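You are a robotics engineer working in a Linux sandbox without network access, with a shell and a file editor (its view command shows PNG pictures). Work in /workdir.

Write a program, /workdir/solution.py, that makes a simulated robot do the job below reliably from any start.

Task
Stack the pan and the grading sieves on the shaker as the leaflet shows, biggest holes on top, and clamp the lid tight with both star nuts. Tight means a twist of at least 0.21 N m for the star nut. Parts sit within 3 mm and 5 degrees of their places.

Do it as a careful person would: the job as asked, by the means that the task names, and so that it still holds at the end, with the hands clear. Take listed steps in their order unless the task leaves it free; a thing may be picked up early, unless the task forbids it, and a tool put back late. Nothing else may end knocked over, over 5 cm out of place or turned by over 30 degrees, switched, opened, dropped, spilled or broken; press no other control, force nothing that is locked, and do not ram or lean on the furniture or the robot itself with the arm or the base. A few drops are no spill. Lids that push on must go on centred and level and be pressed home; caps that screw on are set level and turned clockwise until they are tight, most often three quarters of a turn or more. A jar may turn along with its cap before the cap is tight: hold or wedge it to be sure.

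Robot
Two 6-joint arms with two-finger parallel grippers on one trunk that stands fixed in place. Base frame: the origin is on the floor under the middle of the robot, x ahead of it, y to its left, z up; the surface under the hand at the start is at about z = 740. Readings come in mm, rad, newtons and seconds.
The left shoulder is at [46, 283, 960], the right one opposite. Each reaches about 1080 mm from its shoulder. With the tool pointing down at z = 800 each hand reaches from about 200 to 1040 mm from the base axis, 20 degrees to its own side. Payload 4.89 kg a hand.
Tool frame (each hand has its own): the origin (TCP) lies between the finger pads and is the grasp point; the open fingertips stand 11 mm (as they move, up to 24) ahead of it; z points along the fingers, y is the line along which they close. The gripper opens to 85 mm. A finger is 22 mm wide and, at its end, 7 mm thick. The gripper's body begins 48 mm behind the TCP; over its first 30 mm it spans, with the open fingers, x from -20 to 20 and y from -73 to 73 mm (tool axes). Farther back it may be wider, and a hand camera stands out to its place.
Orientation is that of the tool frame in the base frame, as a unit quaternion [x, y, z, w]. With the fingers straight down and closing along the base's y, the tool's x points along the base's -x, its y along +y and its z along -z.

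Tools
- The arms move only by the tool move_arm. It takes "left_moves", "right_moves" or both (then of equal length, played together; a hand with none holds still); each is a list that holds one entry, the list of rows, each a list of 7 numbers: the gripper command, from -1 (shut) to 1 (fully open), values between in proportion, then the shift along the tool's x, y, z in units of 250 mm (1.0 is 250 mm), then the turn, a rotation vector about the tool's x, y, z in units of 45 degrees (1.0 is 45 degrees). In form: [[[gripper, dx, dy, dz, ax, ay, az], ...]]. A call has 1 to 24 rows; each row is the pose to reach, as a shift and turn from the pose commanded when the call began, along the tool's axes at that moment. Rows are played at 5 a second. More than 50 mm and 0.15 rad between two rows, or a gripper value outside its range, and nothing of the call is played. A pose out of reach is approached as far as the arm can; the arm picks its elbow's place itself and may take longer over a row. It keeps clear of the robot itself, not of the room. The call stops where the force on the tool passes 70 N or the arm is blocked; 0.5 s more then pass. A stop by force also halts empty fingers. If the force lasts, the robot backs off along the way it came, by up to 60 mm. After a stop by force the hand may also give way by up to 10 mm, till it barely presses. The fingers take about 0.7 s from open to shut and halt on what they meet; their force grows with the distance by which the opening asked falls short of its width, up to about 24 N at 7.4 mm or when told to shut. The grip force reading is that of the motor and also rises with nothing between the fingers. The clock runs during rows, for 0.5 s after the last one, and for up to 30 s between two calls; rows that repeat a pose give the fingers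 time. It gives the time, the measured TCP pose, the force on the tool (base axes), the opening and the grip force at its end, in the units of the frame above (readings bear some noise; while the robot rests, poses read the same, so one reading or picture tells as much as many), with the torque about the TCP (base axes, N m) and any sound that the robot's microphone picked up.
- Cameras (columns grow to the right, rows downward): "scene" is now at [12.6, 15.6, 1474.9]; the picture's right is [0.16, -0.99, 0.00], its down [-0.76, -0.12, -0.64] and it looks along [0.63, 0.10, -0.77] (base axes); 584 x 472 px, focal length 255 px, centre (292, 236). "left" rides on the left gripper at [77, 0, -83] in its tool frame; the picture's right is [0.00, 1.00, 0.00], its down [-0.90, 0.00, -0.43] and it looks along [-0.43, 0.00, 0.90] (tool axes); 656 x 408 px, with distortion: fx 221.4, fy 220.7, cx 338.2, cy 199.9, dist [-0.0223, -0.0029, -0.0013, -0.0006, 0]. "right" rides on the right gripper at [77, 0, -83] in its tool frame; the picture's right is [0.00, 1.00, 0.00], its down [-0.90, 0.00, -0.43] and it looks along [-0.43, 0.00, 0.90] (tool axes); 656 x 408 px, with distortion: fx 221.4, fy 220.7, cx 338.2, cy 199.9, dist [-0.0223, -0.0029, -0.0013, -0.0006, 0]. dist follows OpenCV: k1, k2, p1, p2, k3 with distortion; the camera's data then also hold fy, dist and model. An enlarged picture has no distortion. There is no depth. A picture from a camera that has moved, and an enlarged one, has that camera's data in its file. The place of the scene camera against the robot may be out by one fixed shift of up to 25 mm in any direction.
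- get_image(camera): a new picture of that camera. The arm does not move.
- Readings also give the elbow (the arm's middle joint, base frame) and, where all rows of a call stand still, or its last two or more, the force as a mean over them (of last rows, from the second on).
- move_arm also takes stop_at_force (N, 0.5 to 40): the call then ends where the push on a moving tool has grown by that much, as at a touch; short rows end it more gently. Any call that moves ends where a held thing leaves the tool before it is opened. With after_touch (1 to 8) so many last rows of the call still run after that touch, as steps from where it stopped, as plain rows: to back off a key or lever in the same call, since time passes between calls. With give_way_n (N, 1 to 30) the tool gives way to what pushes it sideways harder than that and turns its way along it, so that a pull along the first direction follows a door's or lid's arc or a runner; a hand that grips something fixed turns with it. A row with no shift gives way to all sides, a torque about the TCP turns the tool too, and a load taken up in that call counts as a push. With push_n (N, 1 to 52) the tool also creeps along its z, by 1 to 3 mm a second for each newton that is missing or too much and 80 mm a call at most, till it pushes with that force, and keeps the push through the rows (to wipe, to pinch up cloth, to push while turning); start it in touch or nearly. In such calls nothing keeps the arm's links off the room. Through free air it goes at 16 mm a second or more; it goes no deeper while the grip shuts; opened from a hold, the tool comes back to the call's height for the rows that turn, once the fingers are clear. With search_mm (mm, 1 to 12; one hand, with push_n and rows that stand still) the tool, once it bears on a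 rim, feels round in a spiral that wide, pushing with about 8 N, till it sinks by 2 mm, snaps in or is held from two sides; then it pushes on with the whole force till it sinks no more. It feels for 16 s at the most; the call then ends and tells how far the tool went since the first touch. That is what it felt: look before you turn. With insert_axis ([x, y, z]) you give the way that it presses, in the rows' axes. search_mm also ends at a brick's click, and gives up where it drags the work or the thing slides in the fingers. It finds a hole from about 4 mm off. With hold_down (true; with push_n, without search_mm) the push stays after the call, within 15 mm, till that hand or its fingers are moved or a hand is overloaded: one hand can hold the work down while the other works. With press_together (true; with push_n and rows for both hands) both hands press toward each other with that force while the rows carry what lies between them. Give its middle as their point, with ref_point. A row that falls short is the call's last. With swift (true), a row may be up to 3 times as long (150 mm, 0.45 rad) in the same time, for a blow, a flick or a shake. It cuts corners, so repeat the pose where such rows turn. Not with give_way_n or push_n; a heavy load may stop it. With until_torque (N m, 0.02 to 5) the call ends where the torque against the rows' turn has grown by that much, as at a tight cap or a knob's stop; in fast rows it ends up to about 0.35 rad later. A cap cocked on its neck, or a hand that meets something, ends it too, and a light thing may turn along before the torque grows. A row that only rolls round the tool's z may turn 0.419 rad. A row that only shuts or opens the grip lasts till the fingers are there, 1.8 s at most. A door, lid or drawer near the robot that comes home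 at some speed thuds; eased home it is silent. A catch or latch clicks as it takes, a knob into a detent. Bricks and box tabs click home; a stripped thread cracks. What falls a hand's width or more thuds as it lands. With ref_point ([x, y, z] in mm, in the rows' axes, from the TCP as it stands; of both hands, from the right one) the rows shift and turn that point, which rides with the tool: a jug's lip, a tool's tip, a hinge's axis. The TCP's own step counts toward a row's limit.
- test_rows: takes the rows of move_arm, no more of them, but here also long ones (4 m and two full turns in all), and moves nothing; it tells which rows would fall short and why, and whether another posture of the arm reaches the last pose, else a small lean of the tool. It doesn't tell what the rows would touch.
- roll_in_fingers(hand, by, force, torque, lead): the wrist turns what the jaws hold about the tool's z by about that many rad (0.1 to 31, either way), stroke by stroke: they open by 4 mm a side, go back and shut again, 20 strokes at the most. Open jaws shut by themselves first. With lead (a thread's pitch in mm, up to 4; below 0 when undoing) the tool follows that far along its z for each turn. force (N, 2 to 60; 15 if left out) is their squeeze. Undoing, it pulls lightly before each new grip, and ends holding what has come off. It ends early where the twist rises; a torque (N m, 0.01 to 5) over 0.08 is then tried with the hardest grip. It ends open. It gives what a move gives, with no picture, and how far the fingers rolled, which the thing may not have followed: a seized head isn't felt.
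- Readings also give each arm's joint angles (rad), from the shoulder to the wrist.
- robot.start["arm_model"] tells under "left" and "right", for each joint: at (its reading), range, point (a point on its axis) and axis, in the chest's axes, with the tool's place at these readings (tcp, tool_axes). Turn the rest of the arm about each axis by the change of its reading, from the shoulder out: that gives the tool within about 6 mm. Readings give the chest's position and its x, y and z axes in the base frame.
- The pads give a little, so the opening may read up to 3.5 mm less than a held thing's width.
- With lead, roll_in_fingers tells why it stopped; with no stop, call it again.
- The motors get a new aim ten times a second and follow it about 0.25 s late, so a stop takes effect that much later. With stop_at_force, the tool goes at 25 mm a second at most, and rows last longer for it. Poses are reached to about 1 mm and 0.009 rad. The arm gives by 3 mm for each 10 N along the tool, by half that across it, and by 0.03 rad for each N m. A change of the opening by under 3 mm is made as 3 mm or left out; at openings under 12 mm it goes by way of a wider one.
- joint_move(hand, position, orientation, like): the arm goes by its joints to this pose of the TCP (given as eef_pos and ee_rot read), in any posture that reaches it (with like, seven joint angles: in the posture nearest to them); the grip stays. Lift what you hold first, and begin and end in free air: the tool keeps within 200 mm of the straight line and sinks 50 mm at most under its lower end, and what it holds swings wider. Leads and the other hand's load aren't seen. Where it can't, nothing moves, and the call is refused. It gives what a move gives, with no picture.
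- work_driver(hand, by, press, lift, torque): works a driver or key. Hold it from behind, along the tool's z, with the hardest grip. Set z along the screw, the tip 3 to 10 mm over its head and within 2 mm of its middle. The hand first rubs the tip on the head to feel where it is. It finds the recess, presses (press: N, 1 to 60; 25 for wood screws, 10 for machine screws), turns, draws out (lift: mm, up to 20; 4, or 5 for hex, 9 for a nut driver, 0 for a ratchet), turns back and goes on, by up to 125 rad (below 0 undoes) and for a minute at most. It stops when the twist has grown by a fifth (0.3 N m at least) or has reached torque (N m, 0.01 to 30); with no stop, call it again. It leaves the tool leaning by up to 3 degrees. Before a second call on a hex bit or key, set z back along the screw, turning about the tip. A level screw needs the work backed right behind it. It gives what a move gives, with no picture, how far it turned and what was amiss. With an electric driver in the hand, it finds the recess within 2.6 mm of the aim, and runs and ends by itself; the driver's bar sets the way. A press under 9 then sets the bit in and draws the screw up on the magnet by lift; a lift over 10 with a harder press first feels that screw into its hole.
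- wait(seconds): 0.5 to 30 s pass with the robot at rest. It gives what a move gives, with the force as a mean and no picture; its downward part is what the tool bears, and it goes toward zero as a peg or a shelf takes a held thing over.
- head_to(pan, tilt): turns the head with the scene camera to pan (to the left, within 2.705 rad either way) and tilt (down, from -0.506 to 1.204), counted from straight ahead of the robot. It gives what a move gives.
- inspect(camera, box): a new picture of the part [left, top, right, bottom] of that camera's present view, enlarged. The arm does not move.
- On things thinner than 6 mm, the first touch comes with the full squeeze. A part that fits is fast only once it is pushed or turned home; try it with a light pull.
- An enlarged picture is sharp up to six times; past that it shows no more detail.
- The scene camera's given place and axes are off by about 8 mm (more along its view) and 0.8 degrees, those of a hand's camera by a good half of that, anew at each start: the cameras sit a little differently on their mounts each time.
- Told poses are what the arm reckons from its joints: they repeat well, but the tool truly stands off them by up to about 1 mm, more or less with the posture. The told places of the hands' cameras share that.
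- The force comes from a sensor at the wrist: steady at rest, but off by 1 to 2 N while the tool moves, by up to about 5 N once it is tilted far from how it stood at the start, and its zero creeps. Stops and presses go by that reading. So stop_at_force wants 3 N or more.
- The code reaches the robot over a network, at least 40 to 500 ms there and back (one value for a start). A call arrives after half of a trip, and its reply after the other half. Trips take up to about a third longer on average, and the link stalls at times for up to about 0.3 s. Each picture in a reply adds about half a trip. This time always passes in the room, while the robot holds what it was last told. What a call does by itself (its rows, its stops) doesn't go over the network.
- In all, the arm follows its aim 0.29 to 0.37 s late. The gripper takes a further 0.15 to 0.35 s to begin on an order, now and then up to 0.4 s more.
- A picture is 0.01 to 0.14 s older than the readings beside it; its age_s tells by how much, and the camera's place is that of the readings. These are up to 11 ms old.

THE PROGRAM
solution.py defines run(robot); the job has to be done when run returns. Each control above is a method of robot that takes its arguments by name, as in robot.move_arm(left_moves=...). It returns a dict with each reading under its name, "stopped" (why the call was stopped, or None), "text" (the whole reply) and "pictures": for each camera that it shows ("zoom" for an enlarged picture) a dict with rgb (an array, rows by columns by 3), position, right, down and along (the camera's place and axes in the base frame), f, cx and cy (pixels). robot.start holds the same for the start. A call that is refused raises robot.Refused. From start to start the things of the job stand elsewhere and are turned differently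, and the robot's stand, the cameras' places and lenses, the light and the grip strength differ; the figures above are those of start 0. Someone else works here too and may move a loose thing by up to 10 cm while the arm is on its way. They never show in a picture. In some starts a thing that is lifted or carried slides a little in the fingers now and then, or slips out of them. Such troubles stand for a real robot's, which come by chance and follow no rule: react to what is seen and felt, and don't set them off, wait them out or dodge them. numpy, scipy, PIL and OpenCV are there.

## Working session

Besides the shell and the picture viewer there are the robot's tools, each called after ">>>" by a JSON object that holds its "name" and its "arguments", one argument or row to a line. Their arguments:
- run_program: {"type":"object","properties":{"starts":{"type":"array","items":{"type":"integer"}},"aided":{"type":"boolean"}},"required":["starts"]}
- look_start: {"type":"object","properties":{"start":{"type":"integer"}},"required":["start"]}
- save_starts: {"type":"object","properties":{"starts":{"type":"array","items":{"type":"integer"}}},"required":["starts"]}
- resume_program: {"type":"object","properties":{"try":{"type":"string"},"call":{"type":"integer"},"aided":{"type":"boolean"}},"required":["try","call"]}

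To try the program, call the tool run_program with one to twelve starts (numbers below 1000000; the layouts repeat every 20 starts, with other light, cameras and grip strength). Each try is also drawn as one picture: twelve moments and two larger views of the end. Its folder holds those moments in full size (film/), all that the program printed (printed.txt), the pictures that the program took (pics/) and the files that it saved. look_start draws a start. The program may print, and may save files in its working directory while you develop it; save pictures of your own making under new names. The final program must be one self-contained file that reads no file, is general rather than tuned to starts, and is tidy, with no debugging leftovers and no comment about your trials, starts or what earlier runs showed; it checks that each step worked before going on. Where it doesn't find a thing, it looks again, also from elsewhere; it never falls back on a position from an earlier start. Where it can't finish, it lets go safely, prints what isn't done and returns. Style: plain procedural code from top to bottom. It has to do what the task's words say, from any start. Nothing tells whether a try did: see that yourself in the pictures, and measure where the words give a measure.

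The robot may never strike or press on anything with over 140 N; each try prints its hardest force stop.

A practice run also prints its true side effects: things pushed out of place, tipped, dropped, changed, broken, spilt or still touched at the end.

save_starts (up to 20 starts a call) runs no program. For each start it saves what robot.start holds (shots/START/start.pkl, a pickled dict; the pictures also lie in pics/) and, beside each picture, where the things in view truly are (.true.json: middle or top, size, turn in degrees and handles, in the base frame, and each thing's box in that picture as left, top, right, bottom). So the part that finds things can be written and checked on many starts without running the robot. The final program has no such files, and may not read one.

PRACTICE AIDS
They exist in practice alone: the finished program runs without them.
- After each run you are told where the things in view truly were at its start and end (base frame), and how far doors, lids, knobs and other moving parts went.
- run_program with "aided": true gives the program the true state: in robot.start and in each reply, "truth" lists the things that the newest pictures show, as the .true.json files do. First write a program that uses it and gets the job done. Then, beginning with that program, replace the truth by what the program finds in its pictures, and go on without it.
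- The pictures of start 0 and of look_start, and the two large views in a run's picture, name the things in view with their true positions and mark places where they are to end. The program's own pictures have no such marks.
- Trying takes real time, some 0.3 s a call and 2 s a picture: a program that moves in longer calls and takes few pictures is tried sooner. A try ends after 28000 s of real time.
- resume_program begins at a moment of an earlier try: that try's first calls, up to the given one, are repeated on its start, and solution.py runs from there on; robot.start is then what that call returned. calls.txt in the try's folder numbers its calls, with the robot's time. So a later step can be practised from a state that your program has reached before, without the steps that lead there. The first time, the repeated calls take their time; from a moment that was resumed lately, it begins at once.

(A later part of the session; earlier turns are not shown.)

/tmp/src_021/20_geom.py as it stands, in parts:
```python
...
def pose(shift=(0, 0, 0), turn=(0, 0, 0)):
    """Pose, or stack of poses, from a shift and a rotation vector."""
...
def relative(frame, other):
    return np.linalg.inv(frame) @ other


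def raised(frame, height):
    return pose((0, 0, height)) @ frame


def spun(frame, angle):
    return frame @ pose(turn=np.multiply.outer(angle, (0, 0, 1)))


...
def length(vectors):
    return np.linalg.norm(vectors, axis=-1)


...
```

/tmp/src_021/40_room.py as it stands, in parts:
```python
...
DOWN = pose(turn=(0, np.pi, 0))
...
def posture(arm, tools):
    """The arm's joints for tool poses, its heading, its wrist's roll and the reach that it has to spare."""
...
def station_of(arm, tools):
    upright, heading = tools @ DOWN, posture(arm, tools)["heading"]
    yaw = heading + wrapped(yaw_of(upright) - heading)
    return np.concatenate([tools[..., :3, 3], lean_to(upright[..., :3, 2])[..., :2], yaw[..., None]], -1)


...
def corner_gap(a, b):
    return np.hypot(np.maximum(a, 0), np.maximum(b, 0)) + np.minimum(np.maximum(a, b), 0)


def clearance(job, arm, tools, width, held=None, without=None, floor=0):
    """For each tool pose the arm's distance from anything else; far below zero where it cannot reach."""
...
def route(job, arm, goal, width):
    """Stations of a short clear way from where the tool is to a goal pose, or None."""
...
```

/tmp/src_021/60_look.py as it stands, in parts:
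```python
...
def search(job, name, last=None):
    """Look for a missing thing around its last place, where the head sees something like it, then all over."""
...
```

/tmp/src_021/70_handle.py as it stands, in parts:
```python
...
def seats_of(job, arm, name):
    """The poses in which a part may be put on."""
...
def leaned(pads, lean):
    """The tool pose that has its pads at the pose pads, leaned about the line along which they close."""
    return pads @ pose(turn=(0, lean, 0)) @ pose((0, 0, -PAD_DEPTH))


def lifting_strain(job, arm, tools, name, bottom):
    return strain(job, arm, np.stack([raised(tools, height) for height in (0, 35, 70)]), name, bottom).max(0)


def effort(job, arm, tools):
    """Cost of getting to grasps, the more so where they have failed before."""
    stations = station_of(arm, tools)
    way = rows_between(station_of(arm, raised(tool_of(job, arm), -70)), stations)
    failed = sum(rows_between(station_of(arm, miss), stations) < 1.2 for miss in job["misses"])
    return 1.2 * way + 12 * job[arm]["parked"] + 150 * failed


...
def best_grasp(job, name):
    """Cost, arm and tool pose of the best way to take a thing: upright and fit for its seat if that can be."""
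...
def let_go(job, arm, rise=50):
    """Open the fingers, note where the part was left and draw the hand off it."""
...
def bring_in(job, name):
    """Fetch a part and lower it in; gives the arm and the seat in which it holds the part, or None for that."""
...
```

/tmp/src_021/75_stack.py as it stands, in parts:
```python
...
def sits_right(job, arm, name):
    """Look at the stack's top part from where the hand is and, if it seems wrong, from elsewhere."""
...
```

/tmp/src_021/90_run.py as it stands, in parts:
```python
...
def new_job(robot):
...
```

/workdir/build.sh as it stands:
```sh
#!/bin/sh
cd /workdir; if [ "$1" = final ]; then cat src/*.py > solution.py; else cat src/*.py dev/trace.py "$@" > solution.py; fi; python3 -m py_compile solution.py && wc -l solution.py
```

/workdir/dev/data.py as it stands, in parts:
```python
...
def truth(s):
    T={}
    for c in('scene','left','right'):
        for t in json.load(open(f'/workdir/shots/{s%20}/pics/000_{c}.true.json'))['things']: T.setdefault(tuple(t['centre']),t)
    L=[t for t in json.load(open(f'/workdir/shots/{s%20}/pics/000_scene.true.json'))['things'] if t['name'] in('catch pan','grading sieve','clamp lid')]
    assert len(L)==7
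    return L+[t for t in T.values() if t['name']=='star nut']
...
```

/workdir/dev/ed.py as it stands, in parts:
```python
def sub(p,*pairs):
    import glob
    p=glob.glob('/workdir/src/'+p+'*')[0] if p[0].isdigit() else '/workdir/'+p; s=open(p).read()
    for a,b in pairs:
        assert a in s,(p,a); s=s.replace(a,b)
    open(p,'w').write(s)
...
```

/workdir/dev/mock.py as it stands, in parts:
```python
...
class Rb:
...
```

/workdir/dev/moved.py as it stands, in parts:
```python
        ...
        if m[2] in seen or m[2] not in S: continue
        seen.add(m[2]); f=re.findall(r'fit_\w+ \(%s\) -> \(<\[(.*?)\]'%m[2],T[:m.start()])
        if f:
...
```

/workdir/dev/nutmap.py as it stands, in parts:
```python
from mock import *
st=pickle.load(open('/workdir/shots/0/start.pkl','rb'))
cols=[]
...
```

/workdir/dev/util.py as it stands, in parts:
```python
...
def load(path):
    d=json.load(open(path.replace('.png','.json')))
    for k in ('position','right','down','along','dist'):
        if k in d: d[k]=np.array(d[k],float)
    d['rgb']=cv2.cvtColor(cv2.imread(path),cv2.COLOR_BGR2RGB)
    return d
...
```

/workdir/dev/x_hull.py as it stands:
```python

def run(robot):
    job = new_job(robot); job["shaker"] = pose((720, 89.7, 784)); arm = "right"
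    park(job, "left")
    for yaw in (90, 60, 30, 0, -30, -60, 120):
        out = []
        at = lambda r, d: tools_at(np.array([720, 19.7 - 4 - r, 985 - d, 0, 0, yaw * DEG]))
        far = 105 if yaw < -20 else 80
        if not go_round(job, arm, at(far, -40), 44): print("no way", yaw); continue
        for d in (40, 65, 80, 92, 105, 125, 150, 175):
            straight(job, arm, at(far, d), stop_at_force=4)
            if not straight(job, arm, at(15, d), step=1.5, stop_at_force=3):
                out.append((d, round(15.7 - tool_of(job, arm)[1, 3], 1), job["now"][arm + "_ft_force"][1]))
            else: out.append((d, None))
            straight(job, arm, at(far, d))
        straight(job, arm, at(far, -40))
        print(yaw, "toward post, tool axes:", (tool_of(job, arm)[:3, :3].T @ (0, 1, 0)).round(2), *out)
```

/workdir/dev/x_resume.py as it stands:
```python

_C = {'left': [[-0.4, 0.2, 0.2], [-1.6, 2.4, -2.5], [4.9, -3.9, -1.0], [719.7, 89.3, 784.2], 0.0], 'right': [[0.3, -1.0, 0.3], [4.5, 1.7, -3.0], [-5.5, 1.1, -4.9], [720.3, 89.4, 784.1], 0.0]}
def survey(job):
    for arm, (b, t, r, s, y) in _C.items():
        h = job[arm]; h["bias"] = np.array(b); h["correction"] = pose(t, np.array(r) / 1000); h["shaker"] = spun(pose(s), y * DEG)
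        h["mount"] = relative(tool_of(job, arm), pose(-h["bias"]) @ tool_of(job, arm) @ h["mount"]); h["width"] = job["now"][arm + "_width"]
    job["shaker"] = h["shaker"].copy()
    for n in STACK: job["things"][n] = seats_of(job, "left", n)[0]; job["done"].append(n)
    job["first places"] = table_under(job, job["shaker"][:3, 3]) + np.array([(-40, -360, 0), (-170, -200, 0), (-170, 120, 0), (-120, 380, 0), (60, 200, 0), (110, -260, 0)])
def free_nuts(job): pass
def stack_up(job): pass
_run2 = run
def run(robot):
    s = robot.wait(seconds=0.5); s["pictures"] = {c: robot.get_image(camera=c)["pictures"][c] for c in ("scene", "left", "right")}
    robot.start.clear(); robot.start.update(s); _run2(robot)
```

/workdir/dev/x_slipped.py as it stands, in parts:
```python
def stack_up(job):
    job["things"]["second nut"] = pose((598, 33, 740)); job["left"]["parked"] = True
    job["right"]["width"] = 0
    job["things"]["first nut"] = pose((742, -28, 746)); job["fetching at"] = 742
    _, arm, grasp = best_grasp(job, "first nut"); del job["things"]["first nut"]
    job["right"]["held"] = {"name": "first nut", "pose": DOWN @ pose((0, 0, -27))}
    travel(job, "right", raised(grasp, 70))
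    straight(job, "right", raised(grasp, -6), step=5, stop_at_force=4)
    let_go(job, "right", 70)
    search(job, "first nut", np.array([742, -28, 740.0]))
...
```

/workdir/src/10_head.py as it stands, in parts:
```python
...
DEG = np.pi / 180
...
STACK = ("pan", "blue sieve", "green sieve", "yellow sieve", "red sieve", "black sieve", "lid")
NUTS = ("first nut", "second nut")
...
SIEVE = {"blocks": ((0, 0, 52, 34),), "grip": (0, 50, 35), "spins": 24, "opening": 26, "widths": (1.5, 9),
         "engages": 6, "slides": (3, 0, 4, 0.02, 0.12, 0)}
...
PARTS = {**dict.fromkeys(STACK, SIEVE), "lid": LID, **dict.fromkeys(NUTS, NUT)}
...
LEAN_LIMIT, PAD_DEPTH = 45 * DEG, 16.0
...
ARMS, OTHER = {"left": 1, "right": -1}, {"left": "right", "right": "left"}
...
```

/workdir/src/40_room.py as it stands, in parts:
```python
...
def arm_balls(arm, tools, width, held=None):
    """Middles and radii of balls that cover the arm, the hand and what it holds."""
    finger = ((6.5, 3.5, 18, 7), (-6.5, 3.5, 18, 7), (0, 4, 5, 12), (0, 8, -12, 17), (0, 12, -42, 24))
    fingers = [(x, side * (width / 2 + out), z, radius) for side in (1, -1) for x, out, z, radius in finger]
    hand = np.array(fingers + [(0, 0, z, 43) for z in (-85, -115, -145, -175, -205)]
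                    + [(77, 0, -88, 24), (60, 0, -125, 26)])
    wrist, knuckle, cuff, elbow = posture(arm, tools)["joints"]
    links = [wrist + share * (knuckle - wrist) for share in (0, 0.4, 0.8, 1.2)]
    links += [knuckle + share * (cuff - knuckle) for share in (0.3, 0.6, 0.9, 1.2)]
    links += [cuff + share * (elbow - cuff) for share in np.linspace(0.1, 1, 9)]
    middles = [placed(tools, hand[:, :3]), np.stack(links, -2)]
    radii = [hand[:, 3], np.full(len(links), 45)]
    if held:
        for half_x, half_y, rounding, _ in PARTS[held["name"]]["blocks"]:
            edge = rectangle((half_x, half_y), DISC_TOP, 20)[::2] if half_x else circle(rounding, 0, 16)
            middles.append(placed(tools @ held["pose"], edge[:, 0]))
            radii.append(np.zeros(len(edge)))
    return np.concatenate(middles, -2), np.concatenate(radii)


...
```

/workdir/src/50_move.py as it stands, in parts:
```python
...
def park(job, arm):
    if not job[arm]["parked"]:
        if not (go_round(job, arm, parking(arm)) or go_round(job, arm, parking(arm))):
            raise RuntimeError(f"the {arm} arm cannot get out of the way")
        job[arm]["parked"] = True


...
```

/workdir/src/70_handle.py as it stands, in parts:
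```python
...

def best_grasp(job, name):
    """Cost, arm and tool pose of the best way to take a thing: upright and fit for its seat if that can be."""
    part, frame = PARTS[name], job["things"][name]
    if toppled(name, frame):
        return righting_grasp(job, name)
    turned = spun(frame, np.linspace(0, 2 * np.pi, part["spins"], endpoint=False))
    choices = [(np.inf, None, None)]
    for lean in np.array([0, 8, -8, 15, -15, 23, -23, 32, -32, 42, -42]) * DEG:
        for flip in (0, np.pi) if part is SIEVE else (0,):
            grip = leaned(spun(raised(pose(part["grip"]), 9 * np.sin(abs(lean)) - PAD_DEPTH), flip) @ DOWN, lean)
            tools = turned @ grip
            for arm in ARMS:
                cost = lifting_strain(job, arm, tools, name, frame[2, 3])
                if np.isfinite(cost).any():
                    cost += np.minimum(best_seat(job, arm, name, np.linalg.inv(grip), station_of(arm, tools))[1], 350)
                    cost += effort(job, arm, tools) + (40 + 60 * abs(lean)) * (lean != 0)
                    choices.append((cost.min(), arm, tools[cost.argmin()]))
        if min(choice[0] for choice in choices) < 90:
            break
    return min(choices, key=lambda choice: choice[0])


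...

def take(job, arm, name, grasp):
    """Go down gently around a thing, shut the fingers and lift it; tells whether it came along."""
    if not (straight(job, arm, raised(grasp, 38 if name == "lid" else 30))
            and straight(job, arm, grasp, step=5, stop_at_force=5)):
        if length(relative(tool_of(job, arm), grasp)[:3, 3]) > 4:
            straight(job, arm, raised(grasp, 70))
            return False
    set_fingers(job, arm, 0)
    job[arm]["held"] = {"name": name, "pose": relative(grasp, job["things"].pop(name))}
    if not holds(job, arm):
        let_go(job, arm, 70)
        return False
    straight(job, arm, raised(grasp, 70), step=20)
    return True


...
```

>>> {"name": "run_program", "arguments": {
  "starts": [58],
  "aided": true
}}

```text
start 58: the program crashed; ended at 0 s after 0 calls; force stops 0; side effects: none; picture: runs/027_start58/film.png
truly, at the start (base frame, mm): catch pan middle [684.0, -277.0, 757.0], turned -82.0 degrees; grading sieve middle [784.0, 294.0, 757.0], turned 90.0 degrees; grading sieve middle [545.0, -124.0, 757.0], turned -13.0 degrees; grading sieve middle [600.0, 469.0, 757.0], turned -169.0 degrees; grading sieve middle [831.0, -172.0, 757.0], turned -117.0 degrees; grading sieve middle [552.0, 212.0, 757.0], turned 46.0 degrees; clamp lid middle [810.0, 456.0, 760.0], turned -154.0 degrees; star nut middle [860.0, -30.0, 750.0], turned 0.0 degrees; star nut middle [598.0, 33.0, 750.0], turned -53.0 degrees
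truly, at the end (base frame, mm): catch pan middle [684.0, -277.0, 757.0], turned -82.0 degrees; grading sieve middle [784.0, 294.0, 757.0], turned 90.0 degrees; grading sieve middle [545.0, -124.0, 757.0], turned -13.0 degrees; grading sieve middle [600.0, 469.0, 757.0], turned -169.0 degrees; grading sieve middle [831.0, -172.0, 757.0], turned -117.0 degrees; grading sieve middle [552.0, 212.0, 757.0], turned 46.0 degrees; clamp lid middle [810.0, 456.0, 760.0], turned -154.0 degrees; star nut middle [860.0, -30.0, 750.0], turned 0.0 degrees; star nut middle [598.0, 33.0, 750.0], turned -53.0 degrees
Traceback (most recent call last):
  File "solution.py", line 1599, in run
    job = new_job(robot); job["shaker"] = pose((720, 89.7, 784)); arm = "right"
  File "solution.py", line 1588, in g
    _out(name, _s(a), "->", _s(r), more, "cpu %.1f" % (_time.process_time() - t) if _time.process_time() - t > 1 else "")
    ~~~~^^^^^^^^^^^^^^^^^^^^^^^^^^^^^^^^^^^^^^^^^^^^^^^^^^^^^^^^^^^^^^^^^^^^^^^^^^^^^^^^^^^^^^^^^^^^^^^^^^^^^^^^^^^^^^^^^
  File "solution.py", line 1537, in _out
    _T["f"].write("%6.1f #%d %s%s\n" % (t, _T["n"], " " * _T["depth"], " ".join(str(x) for x in a))); _T["f"].flush()
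    ^^^^^^^^^^^^^
AttributeError: 'NoneType' object has no attribute 'write'
```

```bash
cd /workdir && cat src/*.py dev/x_hull.py > solution.py && wc -l solution.py
```

```text
1545 solution.py
```

>>> {"name": "run_program", "arguments": {
  "starts": [58],
  "aided": true
}}

```text
start 58: the program ran to its end; ended at 783 s after 241 calls; force stops 0; side effects: none; picture: runs/028_start58/film.png
truly, at the start (base frame, mm): catch pan middle [684.0, -277.0, 757.0], turned -82.0 degrees; grading sieve middle [784.0, 294.0, 757.0], turned 90.0 degrees; grading sieve middle [545.0, -124.0, 757.0], turned -13.0 degrees; grading sieve middle [600.0, 469.0, 757.0], turned -169.0 degrees; grading sieve middle [831.0, -172.0, 757.0], turned -117.0 degrees; grading sieve middle [552.0, 212.0, 757.0], turned 46.0 degrees; clamp lid middle [810.0, 456.0, 760.0], turned -154.0 degrees; star nut middle [860.0, -30.0, 750.0], turned 0.0 degrees; star nut middle [598.0, 33.0, 750.0], turned -53.0 degrees
truly, at the end (base frame, mm): catch pan middle [684.0, -277.0, 757.0], turned -82.0 degrees; grading sieve middle [784.0, 294.0, 757.0], turned 90.0 degrees; grading sieve middle [545.0, -124.0, 757.0], turned -13.0 degrees; grading sieve middle [600.0, 469.0, 757.0], turned -169.0 degrees; grading sieve middle [831.0, -172.0, 757.0], turned -117.0 degrees; grading sieve middle [552.0, 212.0, 757.0], turned 46.0 degrees; clamp lid middle [810.0, 456.0, 760.0], turned -154.0 degrees; star nut middle [860.0, -30.0, 750.0], turned 0.0 degrees; star nut middle [598.0, 33.0, 750.0], turned -53.0 degrees
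90 toward post, tool axes: [-1.  0. -0.] (40, None) (65, None) (80, None) (92, np.float64(53.0), -1.2) (105, np.float64(52.6), -1.3) (125, np.float64(52.6), -1.2) (150, np.float64(52.7), -1.3) (175, np.float64(53.1), -1.9)
60 toward post, tool axes: [-0.87  0.5  -0.  ] (40, None) (65, np.float64(21.5), -1.0) (80, np.float64(22.4), -1.0) (92, np.float64(35.1), -0.6) (105, np.float64(32.5), -1.1) (125, np.float64(36.7), -0.5) (150, np.float64(36.8), -1.5) (175, np.float64(36.5), -1.9)
30 toward post, tool axes: [-0.5   0.86  0.  ] (40, np.float64(33.5), -1.3) (65, np.float64(33.9), -1.3) (80, np.float64(33.7), -1.0) (92, np.float64(33.8), -1.6) (105, np.float64(34.0), -1.8) (125, np.float64(35.9), -1.1) (150, np.float64(36.5), -1.1) (175, np.float64(36.6), -1.0)
0 toward post, tool axes: [-0.  1. -0.] (40, np.float64(52.9), -2.5) (65, np.float64(63.4), -1.6) (80, np.float64(66.4), -0.6) (92, np.float64(66.9), -0.9) (105, np.float64(67.1), -1.3) (125, np.float64(66.5), -1.9) (150, np.float64(67.1), -1.4) (175, np.float64(67.0), -0.9)
-30 toward post, tool axes: [0.5  0.87 0.  ] (40, np.float64(31.5), -1.2) (65, np.float64(32.9), -2.1) (80, np.float64(33.6), -2.3) (92, np.float64(33.2), -1.6) (105, np.float64(34.0), -1.7) (125, np.float64(79.5), -1.7) (150, np.float64(37.4), -0.5) (175, np.float64(35.0), -2.7)
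-60 toward post, tool axes: [0.86 0.5  0.  ] (40, None) (65, np.float64(22.3), -1.6) (80, np.float64(22.9), -1.4) (92, np.float64(22.6), -2.1) (105, np.float64(33.5), -1.0) (125, np.float64(35.3), -1.4) (150, np.float64(35.5), -2.9) (175, np.float64(36.4), -1.2)
120 toward post, tool axes: [-0.87 -0.5   0.  ] (40, None) (65, np.float64(21.6), -1.7) (80, np.float64(22.6), -1.5) (92, np.float64(34.8), -1.0) (105, np.float64(33.5), -1.7) (125, np.float64(36.3), -1.0) (150, np.float64(37.7), -0.7) (175, np.float64(37.3), -1.5)
```

```bash
cd /workdir/dev && cat ed.py && python3 - <<'E'
from ed import *
sub('40',('''    hand = np.array(fingers + [(0, 0, z, 43) for z in (-85, -115, -145, -175, -205)]
                    + [(77, 0, -88, 24), (60, 0, -125, 26)])
''','''    knuckles = [(0, side * (46 + 0.15 * width), -66, 17) for side in (1, -1)]
    body = [(0, 0, z, 41) for z in (-85, -115, -145, -175, -205)]
    plug_and_camera = [(-40, 0, -96, 18), (77, 0, -88, 24), (60, 0, -125, 26)]
    hand = np.array(fingers + knuckles + body + plug_and_camera)
'''))
E
cd /workdir && ./build.sh final; cd dev; cat moved.py | head -30; python3 moved.py | tail -20; cat > movemap.py <<'E'
"""Share of moves of up to 10 cm after which a thing cannot be taken."""
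from mock import *
import re
SHK={int(l.split()[0]):np.array(re.search(r'\[(.*?)\]',l)[1].split(),float) for f in('/tmp/m1','/tmp/m2') for l in open(f) if l[0].isdigit()}
st=pickle.load(open('/workdir/shots/0/start.pkl','rb')); rad=[52]*6+[70,16,16]; n=bad=0
for s in range(int(sys.argv[1]),int(sys.argv[2])):
    sh=SHK[s]; T=truth(s)[:9]; rb=Rb(st); job=new_job(rb); job['shaker']=pose((*sh,784))
    for a in ARMS: job[a]['shaker']=job['shaker']; park(job,a)
    names=STACK+NUTS
    for k,name in enumerate(names):
        out=[]
        for a in range(0,360,30):
            p=np.add(T[k]['centre'][:2],90*np.array([np.cos(a*DEG),np.sin(a*DEG)]))
            if corner_gap(abs(p[0]-sh[0])-67,abs(p[1]-sh[1])-105)<rad[k] or any(length(p-T[j]['centre'][:2])<rad[k]+rad[j] for j in range(k+1,9)): continue
            job['things']={m:pose((*T[j]['centre'][:2],740),(0,0,T[j]['yaw']*DEG)) for j,m in enumerate(names) if j>=k}
            job['things'].update({m:seats_of(job,'left',m)[0] for m in STACK[:k]})
            job['things'][name][:2,3]=p; job['fetching at']=p[0]; n+=1
            if best_grasp(job,name)[1] is None: out.append((p-sh).round().astype(int).tolist()); bad+=1
        if out: print(s,sh,name,np.subtract(T[k]['centre'][:2],sh),out,flush=True)
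print(bad,'of',n)
E
(timeout 550 python3 movemap.py 0 10 > /tmp/mm1 & timeout 550 python3 movemap.py 10 20 > /tmp/mm2; wait); cat /tmp/mm1 /tmp/mm2
```

```text
def sub(p,*pairs):
    import glob
    p=glob.glob('/workdir/src/'+p+'*')[0] if p[0].isdigit() else '/workdir/'+p; s=open(p).read()
    for a,b in pairs:
        assert a in s,(p,a); s=s.replace(a,b)
    open(p,'w').write(s)
def redef(p,name,new):
    import glob,re
    p=glob.glob('/workdir/src/'+p+'*')[0]; s=open(p).read(); i=s.index('def '+name+'('); j=s.find('\n\n\n',i)
    open(p,'w').write(s[:i]+new.strip('\n')+(s[j:] if j>0 else '\n'))
1530 solution.py
import json,glob,sys,re,numpy as np
n=0
for d in sorted(sum([glob.glob(f'/workdir/runs/{a}*') for a in sys.argv[1:]],[])):
    try: T=open(d+'/trace.txt').read()
    except Exception: continue
    n+=1; m=re.search(r"survey \(\) -> None (\{.*\})",T)
    if not m: continue
    S={k:np.array(v[1:-1].split(),float) for k,v in eval(m[1]).items()}; sh=np.array(re.findall(r'shaker <\[ *([-\d.]+) +([-\d.]+)',T)[0],float); seen=set()
    for m in re.finditer(r'#(\d+) +take \( \w+ ([a-z ]+) <',T):
        if m[2] in seen or m[2] not in S: continue
        seen.add(m[2]); f=re.findall(r'fit_\w+ \(%s\) -> \(<\[(.*?)\]'%m[2],T[:m.start()])
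        if f:
            p=np.array(f[-1].split(),float)[:2]
            if np.linalg.norm(p-S[m[2]])>18: print(d[-11:],m[2],(S[m[2]]-sh).round(),(p-sh).round())
print(n)
0
3 [820.  40.] blue sieve [195. -61.] [[285, -61], [273, -16], [273, -106]]
8 [670.  90.] first nut [191. -53.] [[101, -53]]
4 of 889Traceback (most recent call last):
  File "/workdir/dev/movemap.py", line 7, in <module>
    sh=SHK[s]; T=truth(s)[:9]; rb=Rb(st); job=new_job(rb); job['shaker']=pose((*sh,784))
       ~~~^^^
KeyError: 11
```

```bash
cd /workdir/dev && cat mockall.sh; ./mockall.sh 2>&1 | cut -c1-220; (timeout 400 python3 movemap.py 10 15 > /tmp/mm1 & timeout 400 python3 movemap.py 15 20 > /tmp/mm2; wait); cat /tmp/mm1 /tmp/mm2
```

```text
cd /workdir/dev; export OMP_NUM_THREADS=1 OPENBLAS_NUM_THREADS=1
(python3 mock.py 0 1 2 3 4 5 6 7 8 9 > /tmp/m1 2>&1 &  python3 mock.py 10 12 13 14 15 16 17 18 19 > /tmp/m2 2>&1; wait); cat /tmp/m1 /tmp/m2 | cut -c1-250
bash: line 417: ./mockall.sh: Permission denied
0 of 458Traceback (most recent call last):
  File "/workdir/dev/movemap.py", line 7, in <module>
    sh=SHK[s]; T=truth(s)[:9]; rb=Rb(st); job=new_job(rb); job['shaker']=pose((*sh,784))
       ~~~^^^
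KeyError: 11
```

```bash
cd /workdir/dev && cat > far.py <<'E'
from mock import *
st=pickle.load(open('/workdir/shots/3/start.pkl','rb')); T=truth(3); sh=np.array([820,40.])
print([(t['name'],t['centre'],t['size'] if 'size' in t else '') for t in T[9:]])
rb=Rb(st); job=new_job(rb); job['shaker']=pose((*sh,784))
for a in ARMS: job[a]['shaker']=job['shaker']; park(job,a)
names=STACK+NUTS; name='blue sieve'
for p in ((1083,36),(1105,-21),(1093,-66)):
    job['things']={m:pose((*T[j]['centre'][:2],740),(0,0,T[j]['yaw']*DEG)) for j,m in enumerate(names)}
    job['things']['pan']=seats_of(job,'left','pan')[0]; job['things'][name][:2,3]=p; job['fetching at']=p[0]
    c,arm,g=best_grasp(job,name); print(p,c,arm,None if g is None else station_of(arm,g).round(2))
    if arm: print('  route',route(job,arm,raised(g,70),26))
    frame=job['things'][name]; turned=spun(frame,np.arange(24)*15*DEG)
    for lean in (23,-23,32,-32,42,-42,52,-52,60,-60):
      for arm in ARMS:
        best=[]
        for flip in (0,np.pi):
            grip=leaned(spun(raised(pose(SIEVE['grip']),9*np.sin(abs(lean*DEG))-PAD_DEPTH),flip)@DOWN,lean*DEG); tools=turned@grip
            tt=np.stack([raised(tools,h) for h in (0,35,70)])
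            gaps=clearance(job,arm,tt,26,without=name,floor=750).min(0); sp=posture(arm,tt)['spare'].min(0)
            i=gaps.argmax(); best.append((round(gaps[i]),round(sp[i]),round(sp.max())))
        print('   ',lean,arm,best,end='')
      print()
E
python3 far.py
```

```text
[]
(1083, 36) inf None None
    23 left [(-999, -206, -65), (-999, -254, -66)]    23 right [(-999, -150, -94), (-999, -324, -92)]
    -23 left [(-999, -254, -66), (-999, -206, -65)]    -23 right [(-999, -324, -92), (-999, -150, -94)]
    32 left [(-999, -200, -36), (-999, -267, -39)]    32 right [(-999, -123, -66), (-999, -359, -65)]
    -32 left [(-999, -267, -39), (-999, -200, -36)]    -32 right [(-999, -359, -65), (-999, -123, -66)]
    42 left [(-999, -195, -13), (-999, -282, -21)]    42 right [(-999, -101, -44), (-999, -398, -41)]
    -42 left [(-999, -282, -16), (-999, -195, -13)]    -42 right [(-999, -398, -41), (-999, -101, -44)]
    52 left [(-999, -195, -1), (-999, -299, -12)]    52 right [(-999, -91, -32), (-999, -434, -28)]
    -52 left [(-999, -299, -4), (-999, -195, -1)]    -52 right [(-999, -434, -28), (-999, -91, -32)]
    60 left [(-999, -197, -1), (-999, -315, -13)]    60 right [(-999, -90, -34), (-999, -462, -26)]
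    -60 left [(-999, -315, -3), (-35, 1, 1)]    -60 right [(-999, -462, -26), (-999, -90, -29)]
(1105, -21) inf None None
    23 left [(-999, -251, -107), (-999, -292, -108)]    23 right [(-999, -153, -92), (-999, -321, -92)]
    -23 left [(-999, -292, -108), (-999, -251, -107)]    -23 right [(-999, -321, -92), (-999, -153, -92)]
    32 left [(-999, -247, -78), (-999, -303, -80)]    32 right [(-999, -128, -64), (-999, -355, -62)]
    -32 left [(-999, -303, -80), (-999, -247, -78)]    -32 right [(-999, -355, -62), (-999, -128, -64)]
    42 left [(-999, -243, -55), (-999, -316, -58)]    42 right [(-999, -107, -43), (-999, -393, -39)]
    -42 left [(-999, -316, -58), (-999, -243, -55)]    -42 right [(-999, -393, -39), (-999, -107, -43)]
    52 left [(-999, -243, -43), (-999, -331, -46)]    52 right [(-999, -96, -33), (-999, -428, -26)]
    -52 left [(-999, -331, -46), (-999, -243, -43)]    -52 right [(-999, -428, -26), (-999, -96, -31)]
    60 left [(-999, -245, -41), (-999, -345, -44)]    60 right [(-999, -96, -32), (-999, -456, -24)]
    -60 left [(-999, -345, -44), (-999, -245, -41)]    -60 right [(-999, -456, -24), (-999, -96, -28)]
(1093, -66) inf None None
    23 left [(-999, -263, -115), (-999, -295, -116)]    23 right [(-999, -130, -66), (-999, -294, -65)]
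    -23 left [(-999, -295, -116), (-999, -263, -115)]    -23 right [(-999, -294, -65), (-999, -130, -66)]
    32 left [(-999, -260, -85), (-999, -305, -87)]    32 right [(-999, -105, -37), (-999, -327, -35)]
    -32 left [(-999, -305, -87), (-999, -260, -85)]    -32 right [(-999, -327, -35), (-999, -105, -37)]
    42 left [(-999, -258, -62), (-999, -316, -66)]    42 right [(-999, -84, -16), (-999, -363, -12)]
    -42 left [(-999, -316, -66), (-999, -258, -62)]    -42 right [(-999, -363, -12), (-999, -84, -16)]
    52 left [(-999, -258, -50), (-999, -329, -54)]    52 right [(-999, -74, -6), (34, 1, 1)]
    -52 left [(-999, -329, -54), (-999, -258, -50)]    -52 right [(28, 1, 1), (-999, -74, -5)]
    60 left [(-999, -260, -48), (-999, -342, -53)]    60 right [(-999, -74, -12), (-7, 2, 2)]
    -60 left [(-999, -342, -53), (-999, -260, -48)]    -60 right [(-7, 2, 2), (-999, -74, -3)]
```

```bash
cd /workdir/dev && cp -r ../src /tmp/src_028 && python3 - <<'E'
from ed import *
sub('70',('''def best_grasp(job, name):''','''def tipping_grasp(job, arm, name):
    """At the end of its reach a leaning hand pinches a sieve's near wall, which tips the sieve up."""
    frame = job["things"][name]
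    pads = spun(frame, np.arange(24) * 15 * DEG) @ pose((0, SIEVE["grip"][1], 24), (-LEAN_LIMIT, 0, 0))
    tools = leaned(np.concatenate([pads, spun(pads, np.pi)]) @ DOWN, 0)
    cost = lifting_strain(job, arm, tools, name, frame[2, 3]) + effort(job, arm, tools) + 500
    return cost.min(), arm, tools[cost.argmin()]


def best_grasp(job, name):'''),
('''    choices = [(np.inf, None, None)]
    for lean in np.array([0, 8''','''    choices = [(np.inf, None, None)] + [tipping_grasp(job, arm, name) for arm in ARMS if part is SIEVE]
    for lean in np.array([0, 8'''),
('''    job[arm]["held"] = {"name": name, "pose": relative(grasp, job["things"].pop(name))}
''','''    in_hand = relative(grasp, job["things"].pop(name))
    job[arm]["held"] = {"name": name, "pose": flat_on_pads(in_hand) if PARTS[name] is SIEVE else in_hand}
'''),
('''def take(job, arm, name, grasp):''','''def flat_on_pads(in_hand):
    """A sieve's pose in the hand once its wall has come to lie flat between the pads."""
    return pose((0, 0, PAD_DEPTH), (-np.arcsin(in_hand[1, 2]), 0, 0)) @ pose((0, 0, -PAD_DEPTH)) @ in_hand


def take(job, arm, name, grasp):'''))
E
cd .. && ./build.sh final && cd dev && sed -i '/^    frame=job/,$d' far.py && python3 far.py; cat mkresume.py; sed -n 58,75p ../runs/021_start63/calls.txt
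```

```text
1545 solution.py
[]
(1083, 36) 556.3138564446862 left [1032.17   70.29  775.31   -0.44   -0.65    0.98]
  route [[ 390.    480.   1060.      0.     -0.     -0.  ]
 [ 914.01  262.22  898.25   -0.59   -0.42    0.57]
 [1032.17   70.29  845.31   -0.44   -0.65    0.98]]
(1105, -21) 562.1574483128635 right [1049.89  -47.88  775.31    0.34   -0.71    2.02]
  route [[ 390.   -480.   1060.     -0.     -0.      0.  ]
 [1049.89  -47.88  845.31    0.34   -0.71    2.02]]
(1093, -66) 540.2103607409837 right [1037.89  -92.88  775.31    0.34   -0.71   -1.12]
  route [[ 390.   -480.   1060.     -0.     -0.      0.  ]
 [1037.89  -92.88  845.31    0.34   -0.71   -1.12]]
# writes dev/x_resume.py: carries on with the nuts from a moment of a traced run
import sys,re
T=open(f'/workdir/runs/{sys.argv[1]}/trace.txt').read(); C={}
for m in re.finditer(r'calibrate \( (\w+)\) -> .*?bias (\[.*?\]) corr (\[.*?\]) (\[.*?\]) shaker <(\[.*?\]) y([-\d.]+)',T):
    C[m[1]]=[list(map(float,m[k][1:-1].split())) for k in (2,3,4,5)]+[float(m[6])]
open('/workdir/dev/x_resume.py','w').write('''
_C = %r
def survey(job):
    for arm, (b, t, r, s, y) in _C.items():
        h = job[arm]; h["bias"] = np.array(b); h["correction"] = pose(t, np.array(r) / 1000); h["shaker"] = spun(pose(s), y * DEG)
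        h["mount"] = relative(tool_of(job, arm), pose(-h["bias"]) @ tool_of(job, arm) @ h["mount"]); h["width"] = job["now"][arm + "_width"]
    job["shaker"] = h["shaker"].copy()
    for n in STACK: job["things"][n] = seats_of(job, "left", n)[0]; job["done"].append(n)
    job["first places"] = table_under(job, job["shaker"][:3, 3]) + np.array([(-40, -360, 0), (-170, -200, 0), (-170, 120, 0), (-120, 380, 0), (60, 200, 0), (110, -260, 0)])
def free_nuts(job): pass
def stack_up(job): pass
_run2 = run
def run(robot):
    s = robot.wait(seconds=0.5); s["pictures"] = {c: robot.get_image(camera=c)["pictures"][c] for c in ("scene", "left", "right")}
    robot.start.clear(); robot.start.update(s); _run2(robot)
'''%C)
58 103.7 s move_arm
59 105.6 s move_arm
60 105.7 s get_image
61 105.8 s inspect
62 108.8 s move_arm
63 108.8 s get_image
64 109.2 s inspect
65 111.4 s move_arm
66 111.5 s get_image
67 111.8 s inspect
68 114.0 s move_arm
69 114.1 s get_image
70 114.4 s inspect
71 116.6 s move_arm
72 116.7 s get_image
73 117.0 s inspect
74 119.2 s move_arm
75 119.3 s get_image
```

```bash
cd /workdir && printf '\ndef free_nuts(job): raise RuntimeError("survey only")\n' > dev/x_survey.py && ./build.sh dev/x_survey.py
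```

```text
1615 solution.py
```

>>> {"name": "run_program", "arguments": {
  "starts": [63],
  "aided": true
}}

```text
start 63: the program ran to its end; ended at 66 s after 34 calls; force stops 0; side effects: none; picture: runs/029_start63/film.png
truly, at the start (base frame, mm): catch pan middle [588.0, -322.0, 757.0], turned -89.0 degrees; grading sieve middle [1015.0, -21.0, 757.0], turned -124.0 degrees; grading sieve middle [689.0, -167.0, 757.0], turned -34.0 degrees; grading sieve middle [720.0, 391.0, 757.0], turned -2.0 degrees; grading sieve middle [916.0, -414.0, 757.0], turned 73.0 degrees; grading sieve middle [734.0, 245.0, 757.0], turned -125.0 degrees; clamp lid middle [926.0, 381.0, 760.0], turned -14.0 degrees; star nut middle [896.0, -109.0, 750.0], turned 75.0 degrees; star nut middle [828.0, -206.0, 750.0], turned 143.0 degrees
truly, at the end (base frame, mm): catch pan middle [588.0, -322.0, 757.0], turned -89.0 degrees; grading sieve middle [1015.0, -21.0, 757.0], turned -124.0 degrees; grading sieve middle [689.0, -167.0, 757.0], turned -34.0 degrees; grading sieve middle [720.0, 391.0, 757.0], turned -2.0 degrees; grading sieve middle [916.0, -414.0, 757.0], turned 73.0 degrees; grading sieve middle [734.0, 245.0, 757.0], turned -125.0 degrees; clamp lid middle [926.0, 381.0, 760.0], turned -14.0 degrees; star nut middle [896.0, -109.0, 750.0], turned 75.0 degrees; star nut middle [828.0, -206.0, 750.0], turned 143.0 degrees
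Stopped: survey only
Not done: the pan is not in its place.
Not done: the blue sieve is not in its place.
Not done: the green sieve is not in its place.
Not done: the yellow sieve is not in its place.
Not done: the red sieve is not in its place.
Not done: the black sieve is not in its place.
Not done: the lid is not in its place.
Not done: the first nut is not in its place.
Not done: the second nut is not in its place.
real 65 s, cpu 11 s
```

```bash
cd /workdir && python3 dev/mkresume.py 029_start63 && cat > dev/x_far.py <<'E'

def stack_up(job):
    job["done"][:] = ["pan"]; job["left"]["parked"] = True
    for n, p in zip(STACK[1:] + NUTS, ((1015, -21), (689, -167), (720, 391), (916, -414), (734, 245), (926, 381), (896, -109), (828, -206))):
        job["things"][n] = pose((*p, 740))
    arm, seat = bring_in(job, "blue sieve")
    if seat is not None:
        let_go(job, arm, 45); print(sits_right(job, arm, "blue sieve"))
def clamp(job): pass
E
./build.sh dev/x_resume.py dev/x_far.py
```

```text
1637 solution.py
```

>>> {"name": "resume_program", "arguments": {
  "try": "021_start63",
  "call": 64,
  "aided": true
}}

```text
start 63: the program ran to its end; ended at 153 s after 26 calls; force stops 0; side effects: none; picture: runs/030_start63/film.png
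truly, at the start (base frame, mm): catch pan middle [588.0, -322.0, 757.0], turned -89.0 degrees; grading sieve middle [1015.0, -21.0, 757.0], turned -124.0 degrees; grading sieve middle [689.0, -167.0, 757.0], turned -34.0 degrees; grading sieve middle [720.0, 391.0, 757.0], turned -2.0 degrees; grading sieve middle [916.0, -414.0, 757.0], turned 73.0 degrees; grading sieve middle [734.0, 245.0, 757.0], turned -125.0 degrees; clamp lid middle [926.0, 381.0, 760.0], turned -14.0 degrees; star nut middle [896.0, -109.0, 750.0], turned 75.0 degrees; star nut middle [828.0, -206.0, 750.0], turned 143.0 degrees
truly, at the end (base frame, mm): catch pan middle [820.0, 41.0, 801.0], turned -30.0 degrees; grading sieve middle [820.0, 41.0, 829.0], turned -79.0 degrees; grading sieve middle [689.0, -167.0, 757.0], turned -34.0 degrees; grading sieve middle [720.0, 391.0, 757.0], turned -2.0 degrees; grading sieve middle [916.0, -414.0, 757.0], turned 73.0 degrees; grading sieve middle [734.0, 245.0, 757.0], turned -125.0 degrees; clamp lid middle [926.0, 381.0, 760.0], turned -14.0 degrees; star nut middle [896.0, -109.0, 750.0], turned 75.0 degrees; star nut middle [828.0, -206.0, 750.0], turned 143.0 degrees
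True
Not done: the blue sieve is not in its place.
Not done: the green sieve is not in its place.
Not done: the yellow sieve is not in its place.
Not done: the red sieve is not in its place.
Not done: the black sieve is not in its place.
Not done: the lid is not in its place.
Not done: the first nut is not in its place.
Not done: the second nut is not in its place.
real 52 s, cpu 5 s
```

```bash
cd /workdir && cat runs/030_start63/trace.txt | cut -c1-170 | head -40; ls runs/030_start63/pics | grep png | tr '\n' ' '
```

```text
 110.2 #0 new_job (<<run_path>._Log object at 0x7ff5ef5a0050>) ->   
 110.2 #0 > bring_in ( blue sieve)
 110.2 #0  best_grasp ( blue sieve) -> (115.22 right <[967.5  -3.3 777.3] y-120.0 t32.0>)  
 112.7 #1  travel ( right <[967.5  -3.3 847.3] y-120.0 t32.0> 26) -> True  
 112.7 #2  guesses [(0.9, 1087, 36, 739), (0.25, 1054, 21, 773)]
 112.7 #3  fit_lying (blue sieve) -> (<[1082.7   36.1  740.5] y0.3 t0.4> 0.83) TRUE [1083.0, 36.0] [740.0, 774.0] y-124.0 t0 
 112.7 #3  ring_name ( [1082.7   36.1  740.5]) -> blue sieve  
 112.7 #3  assign () -> () [] 
 112.7 #3  locate ( right blue sieve) -> True  
 112.7 #3  best_grasp ( blue sieve) -> (553.50 right <[1029.6    5.   775.4] y-59.7 t45.4>)  
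 112.7 #3  best_grasp ( blue sieve) -> (551.59 left <[1039.    79.1  775.8] y45.1 t45.1>)  
 124.0 #5  travel ( left <[1039.    79.1  845.8] y45.1 t45.1> 26) -> True  
 124.0 #6  guesses [(1.08, 1085, 36, 739)]
 124.0 #7  fit_lying (blue sieve) -> (<[1081.6   36.6  740.7] y-0.6 t0.2> 0.95) TRUE [1083.0, 36.0] [740.0, 774.0] y-124.0 t0 
 124.0 #7  ring_name ( [1081.6   36.6  740.7]) -> blue sieve  
 124.0 #7  assign () -> () [] 
 124.0 #7  locate ( left blue sieve) -> True  
 124.0 #7  best_grasp ( blue sieve) -> (519.40 left <[1038.6   80.3  776. ] y44.4 t45.0>)  
 132.6 #11  take ( left blue sieve <[1038.6   80.3  776. ] y44.4 t45.0>) -> True z 845.5 F [-0.1, -1.9, -1.1] T 0.12 w 3.8 39.1 
 137.2 #12  travel ( left <[644.9  40.7 880.2] y90.0 t0.0>) -> True  
 137.2 #13  fit_thing (blue sieve) -> (<[695.6  39.2 833.5] y45.3 t0.5> 0.84) TRUE [695.0, 39.0] [833.0, 868.0] y-79.0 t1 
 137.2 #13  check_hold ( left) -> True <[  0.5 -49.9  47. ] y45.0 t0.7> 
 139.8 #15  fit_thing (blue sieve) -> (<[820.3  41.7 840.6] y45.2 t0.1> 0.82) TRUE [820.0, 42.0] [840.0, 875.0] y-79.0 t1 
 139.8 #15  check_hold ( left) -> True <[  0.5 -49.9  46.9] y45.0 t0.8> 
 145.1 #18  fit_thing (blue sieve) -> (<[820.4  41.2 812.3] y45.1 t0.7> 0.76) TRUE [820.0, 41.0] [812.0, 847.0] y-79.0 t0 
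 145.1 #18  check_hold ( left) -> True <[  0.4 -49.9  46.9] y45.0 t0.8> 
 145.1 #18  height_over ( left <[819.9  40.5 812.2] y45.0 t0.0>) -> 0.31  
 145.1 #18 bring_in ( blue sieve) -> (left <[819.9  40.5 812.2] y45.0 t0.0>)  cpu 3.7
 148.6 #21 fit_thing (blue sieve) -> (<[819.3  40.8 813.7] y90.0 t0.2> 0.83) TRUE [820.0, 41.0] [812.0, 846.0] y-79.0 t0 
 148.6 #21 sits_right ( left blue sieve) -> True  
080_zoom.png 082_scene.png 083_left.png 084_right.png 086_right.png 087_zoom.png 091_left.png 092_zoom.png 100_zoom.png 102_zoom.png 106_zoom.png 109_zoom.png 
```

```bash
cd /workdir && ./build.sh final && cd dev && sh mockall.sh 2>&1 | cut -c1-200; export OMP_NUM_THREADS=1 OPENBLAS_NUM_THREADS=1; (timeout 330 python3 mock3.py 0 40 > /tmp/r1 2>&1 & timeout 330 python3 mock3.py 40 80 > /tmp/r2 2>&1; wait); cat /tmp/r1 /tmp/r2 | grep -c " ok"; cat /tmp/r1 /tmp/r2 | grep -v " ok" | cut -c1-420
```

```text
1545 solution.py
0 [670.  90.] 462s cpu 2s 6 6 51 pan:R blu:L gre:L yel:L red:R bla:R lid:L fir:R sec:R slow0 []
1 [720. 140.] 458s cpu 2s 6 6 51 pan:R blu:L gre:L yel:L red:R bla:R lid:L fir:L sec:L/8 slow2 []
2 [770.  40.] 453s cpu 1s 6 6 51 pan:R blu:L gre:R yel:R red:R bla:R lid:L fir:L sec:L slow0 []
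3 [820.  40.] 498s cpu 2s 6 6 51 pan:R blu:R/32 gre:R yel:L red:R bla:L lid:L fir:R sec:R aside[-189. -125.] sec:L slow0 []
4 [670.  90.] 474s cpu 2s 6 6 51 sec:L/8 aside[-178.  174.] pan:R blu:L gre:L yel:L red:L bla:L lid:L fir:L sec:L slow0 []
5 [670.  40.] 453s cpu 2s 6 6 52 pan:R blu:R gre:R yel:R red:R bla:R lid:L fir:R sec:R slow0 []
6 [670. -60.] 456s cpu 1s 6 6 51 pan:R blu:R gre:R yel:L red:R bla:R lid:L fir:R sec:R slow0 []
7 [670.  40.] 456s cpu 2s 6 6 52 pan:R blu:L gre:L yel:L red:R bla:R lid:R fir:R/8 sec:R slow2 []
8 [670.  90.] 482s cpu 1s 6 6 51 pan:R blu:L gre:R yel:L red:R bla:R lid:L fir:L sec:R/8 slow0 []
9 [770. 140.] 481s cpu 2s 6 6 51 pan:R blu:L gre:L yel:L red:R bla:R lid:L fir:R sec:L/8 slow0 []
10 [770.  90.] 475s cpu 1s 6 6 51 pan:R blu:R gre:R yel:L red:R bla:R lid:L fir:R sec:L slow0 []
12 [670.  40.] 454s cpu 2s 6 6 52 pan:R blu:R gre:R yel:R red:R bla:R lid:L fir:R sec:R slow0 []
13 [770. -10.] 490s cpu 2s 6 6 50 pan:R blu:L gre:L yel:L red:R bla:R lid:L fir:L/32 aside[-173.   57.] fir:L sec:R slow0 []
14 [770.  90.] 472s cpu 2s 6 6 51 pan:R blu:L gre:L yel:L red:R/15 bla:R lid:L fir:L/8 sec:R slow0 []
15 [670. -10.] 472s cpu 2s 6 6 52 pan:R blu:R gre:R yel:L red:R bla:R lid:L fir:L sec:R slow0 []
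16 [620. -60.] 458s cpu 1s 6 6 51 pan:R blu:L gre:L yel:L red:R bla:R lid:L fir:R sec:R slow0 []
17 [620.  40.] 467s cpu 1s 6 6 52 pan:R blu:L gre:L yel:L red:L bla:L lid:L fir:L sec:R slow2 []
18 [720.  90.] 476s cpu 1s 6 6 52 pan:R blu:L gre:L yel:L red:R bla:R lid:L fir:R sec:L slow0 []
19 [620.  40.] 466s cpu 2s 6 6 52 pan:R blu:L gre:L yel:L red:L bla:L lid:L fir:L sec:R slow0 []
79
79 BAD 2 [770.  40.] 256s cpu 2s 6 6 51 pan:R blu:R gre:R yel:L red:R bla:R lid:L SEARCH SEARCH SEARCH SEARCH SEARCH SEARCH SEARCH SEARCH SEARCH SEARCH SEARCH SEARCH ('Stopped:', RuntimeError('no hand can take the first nut where it lies')) slow-2 [] 2 [770.  40.] 256s cpu 2s 6 6 51 pan:R blu:R gre:R yel:L red:R bla:R lid:L SEARCH SEARCH SEARCH SEARCH SEARCH SEARCH SEARCH SEARCH SEARCH SEARCH SEARCH SEARCH ('Stopped:
```

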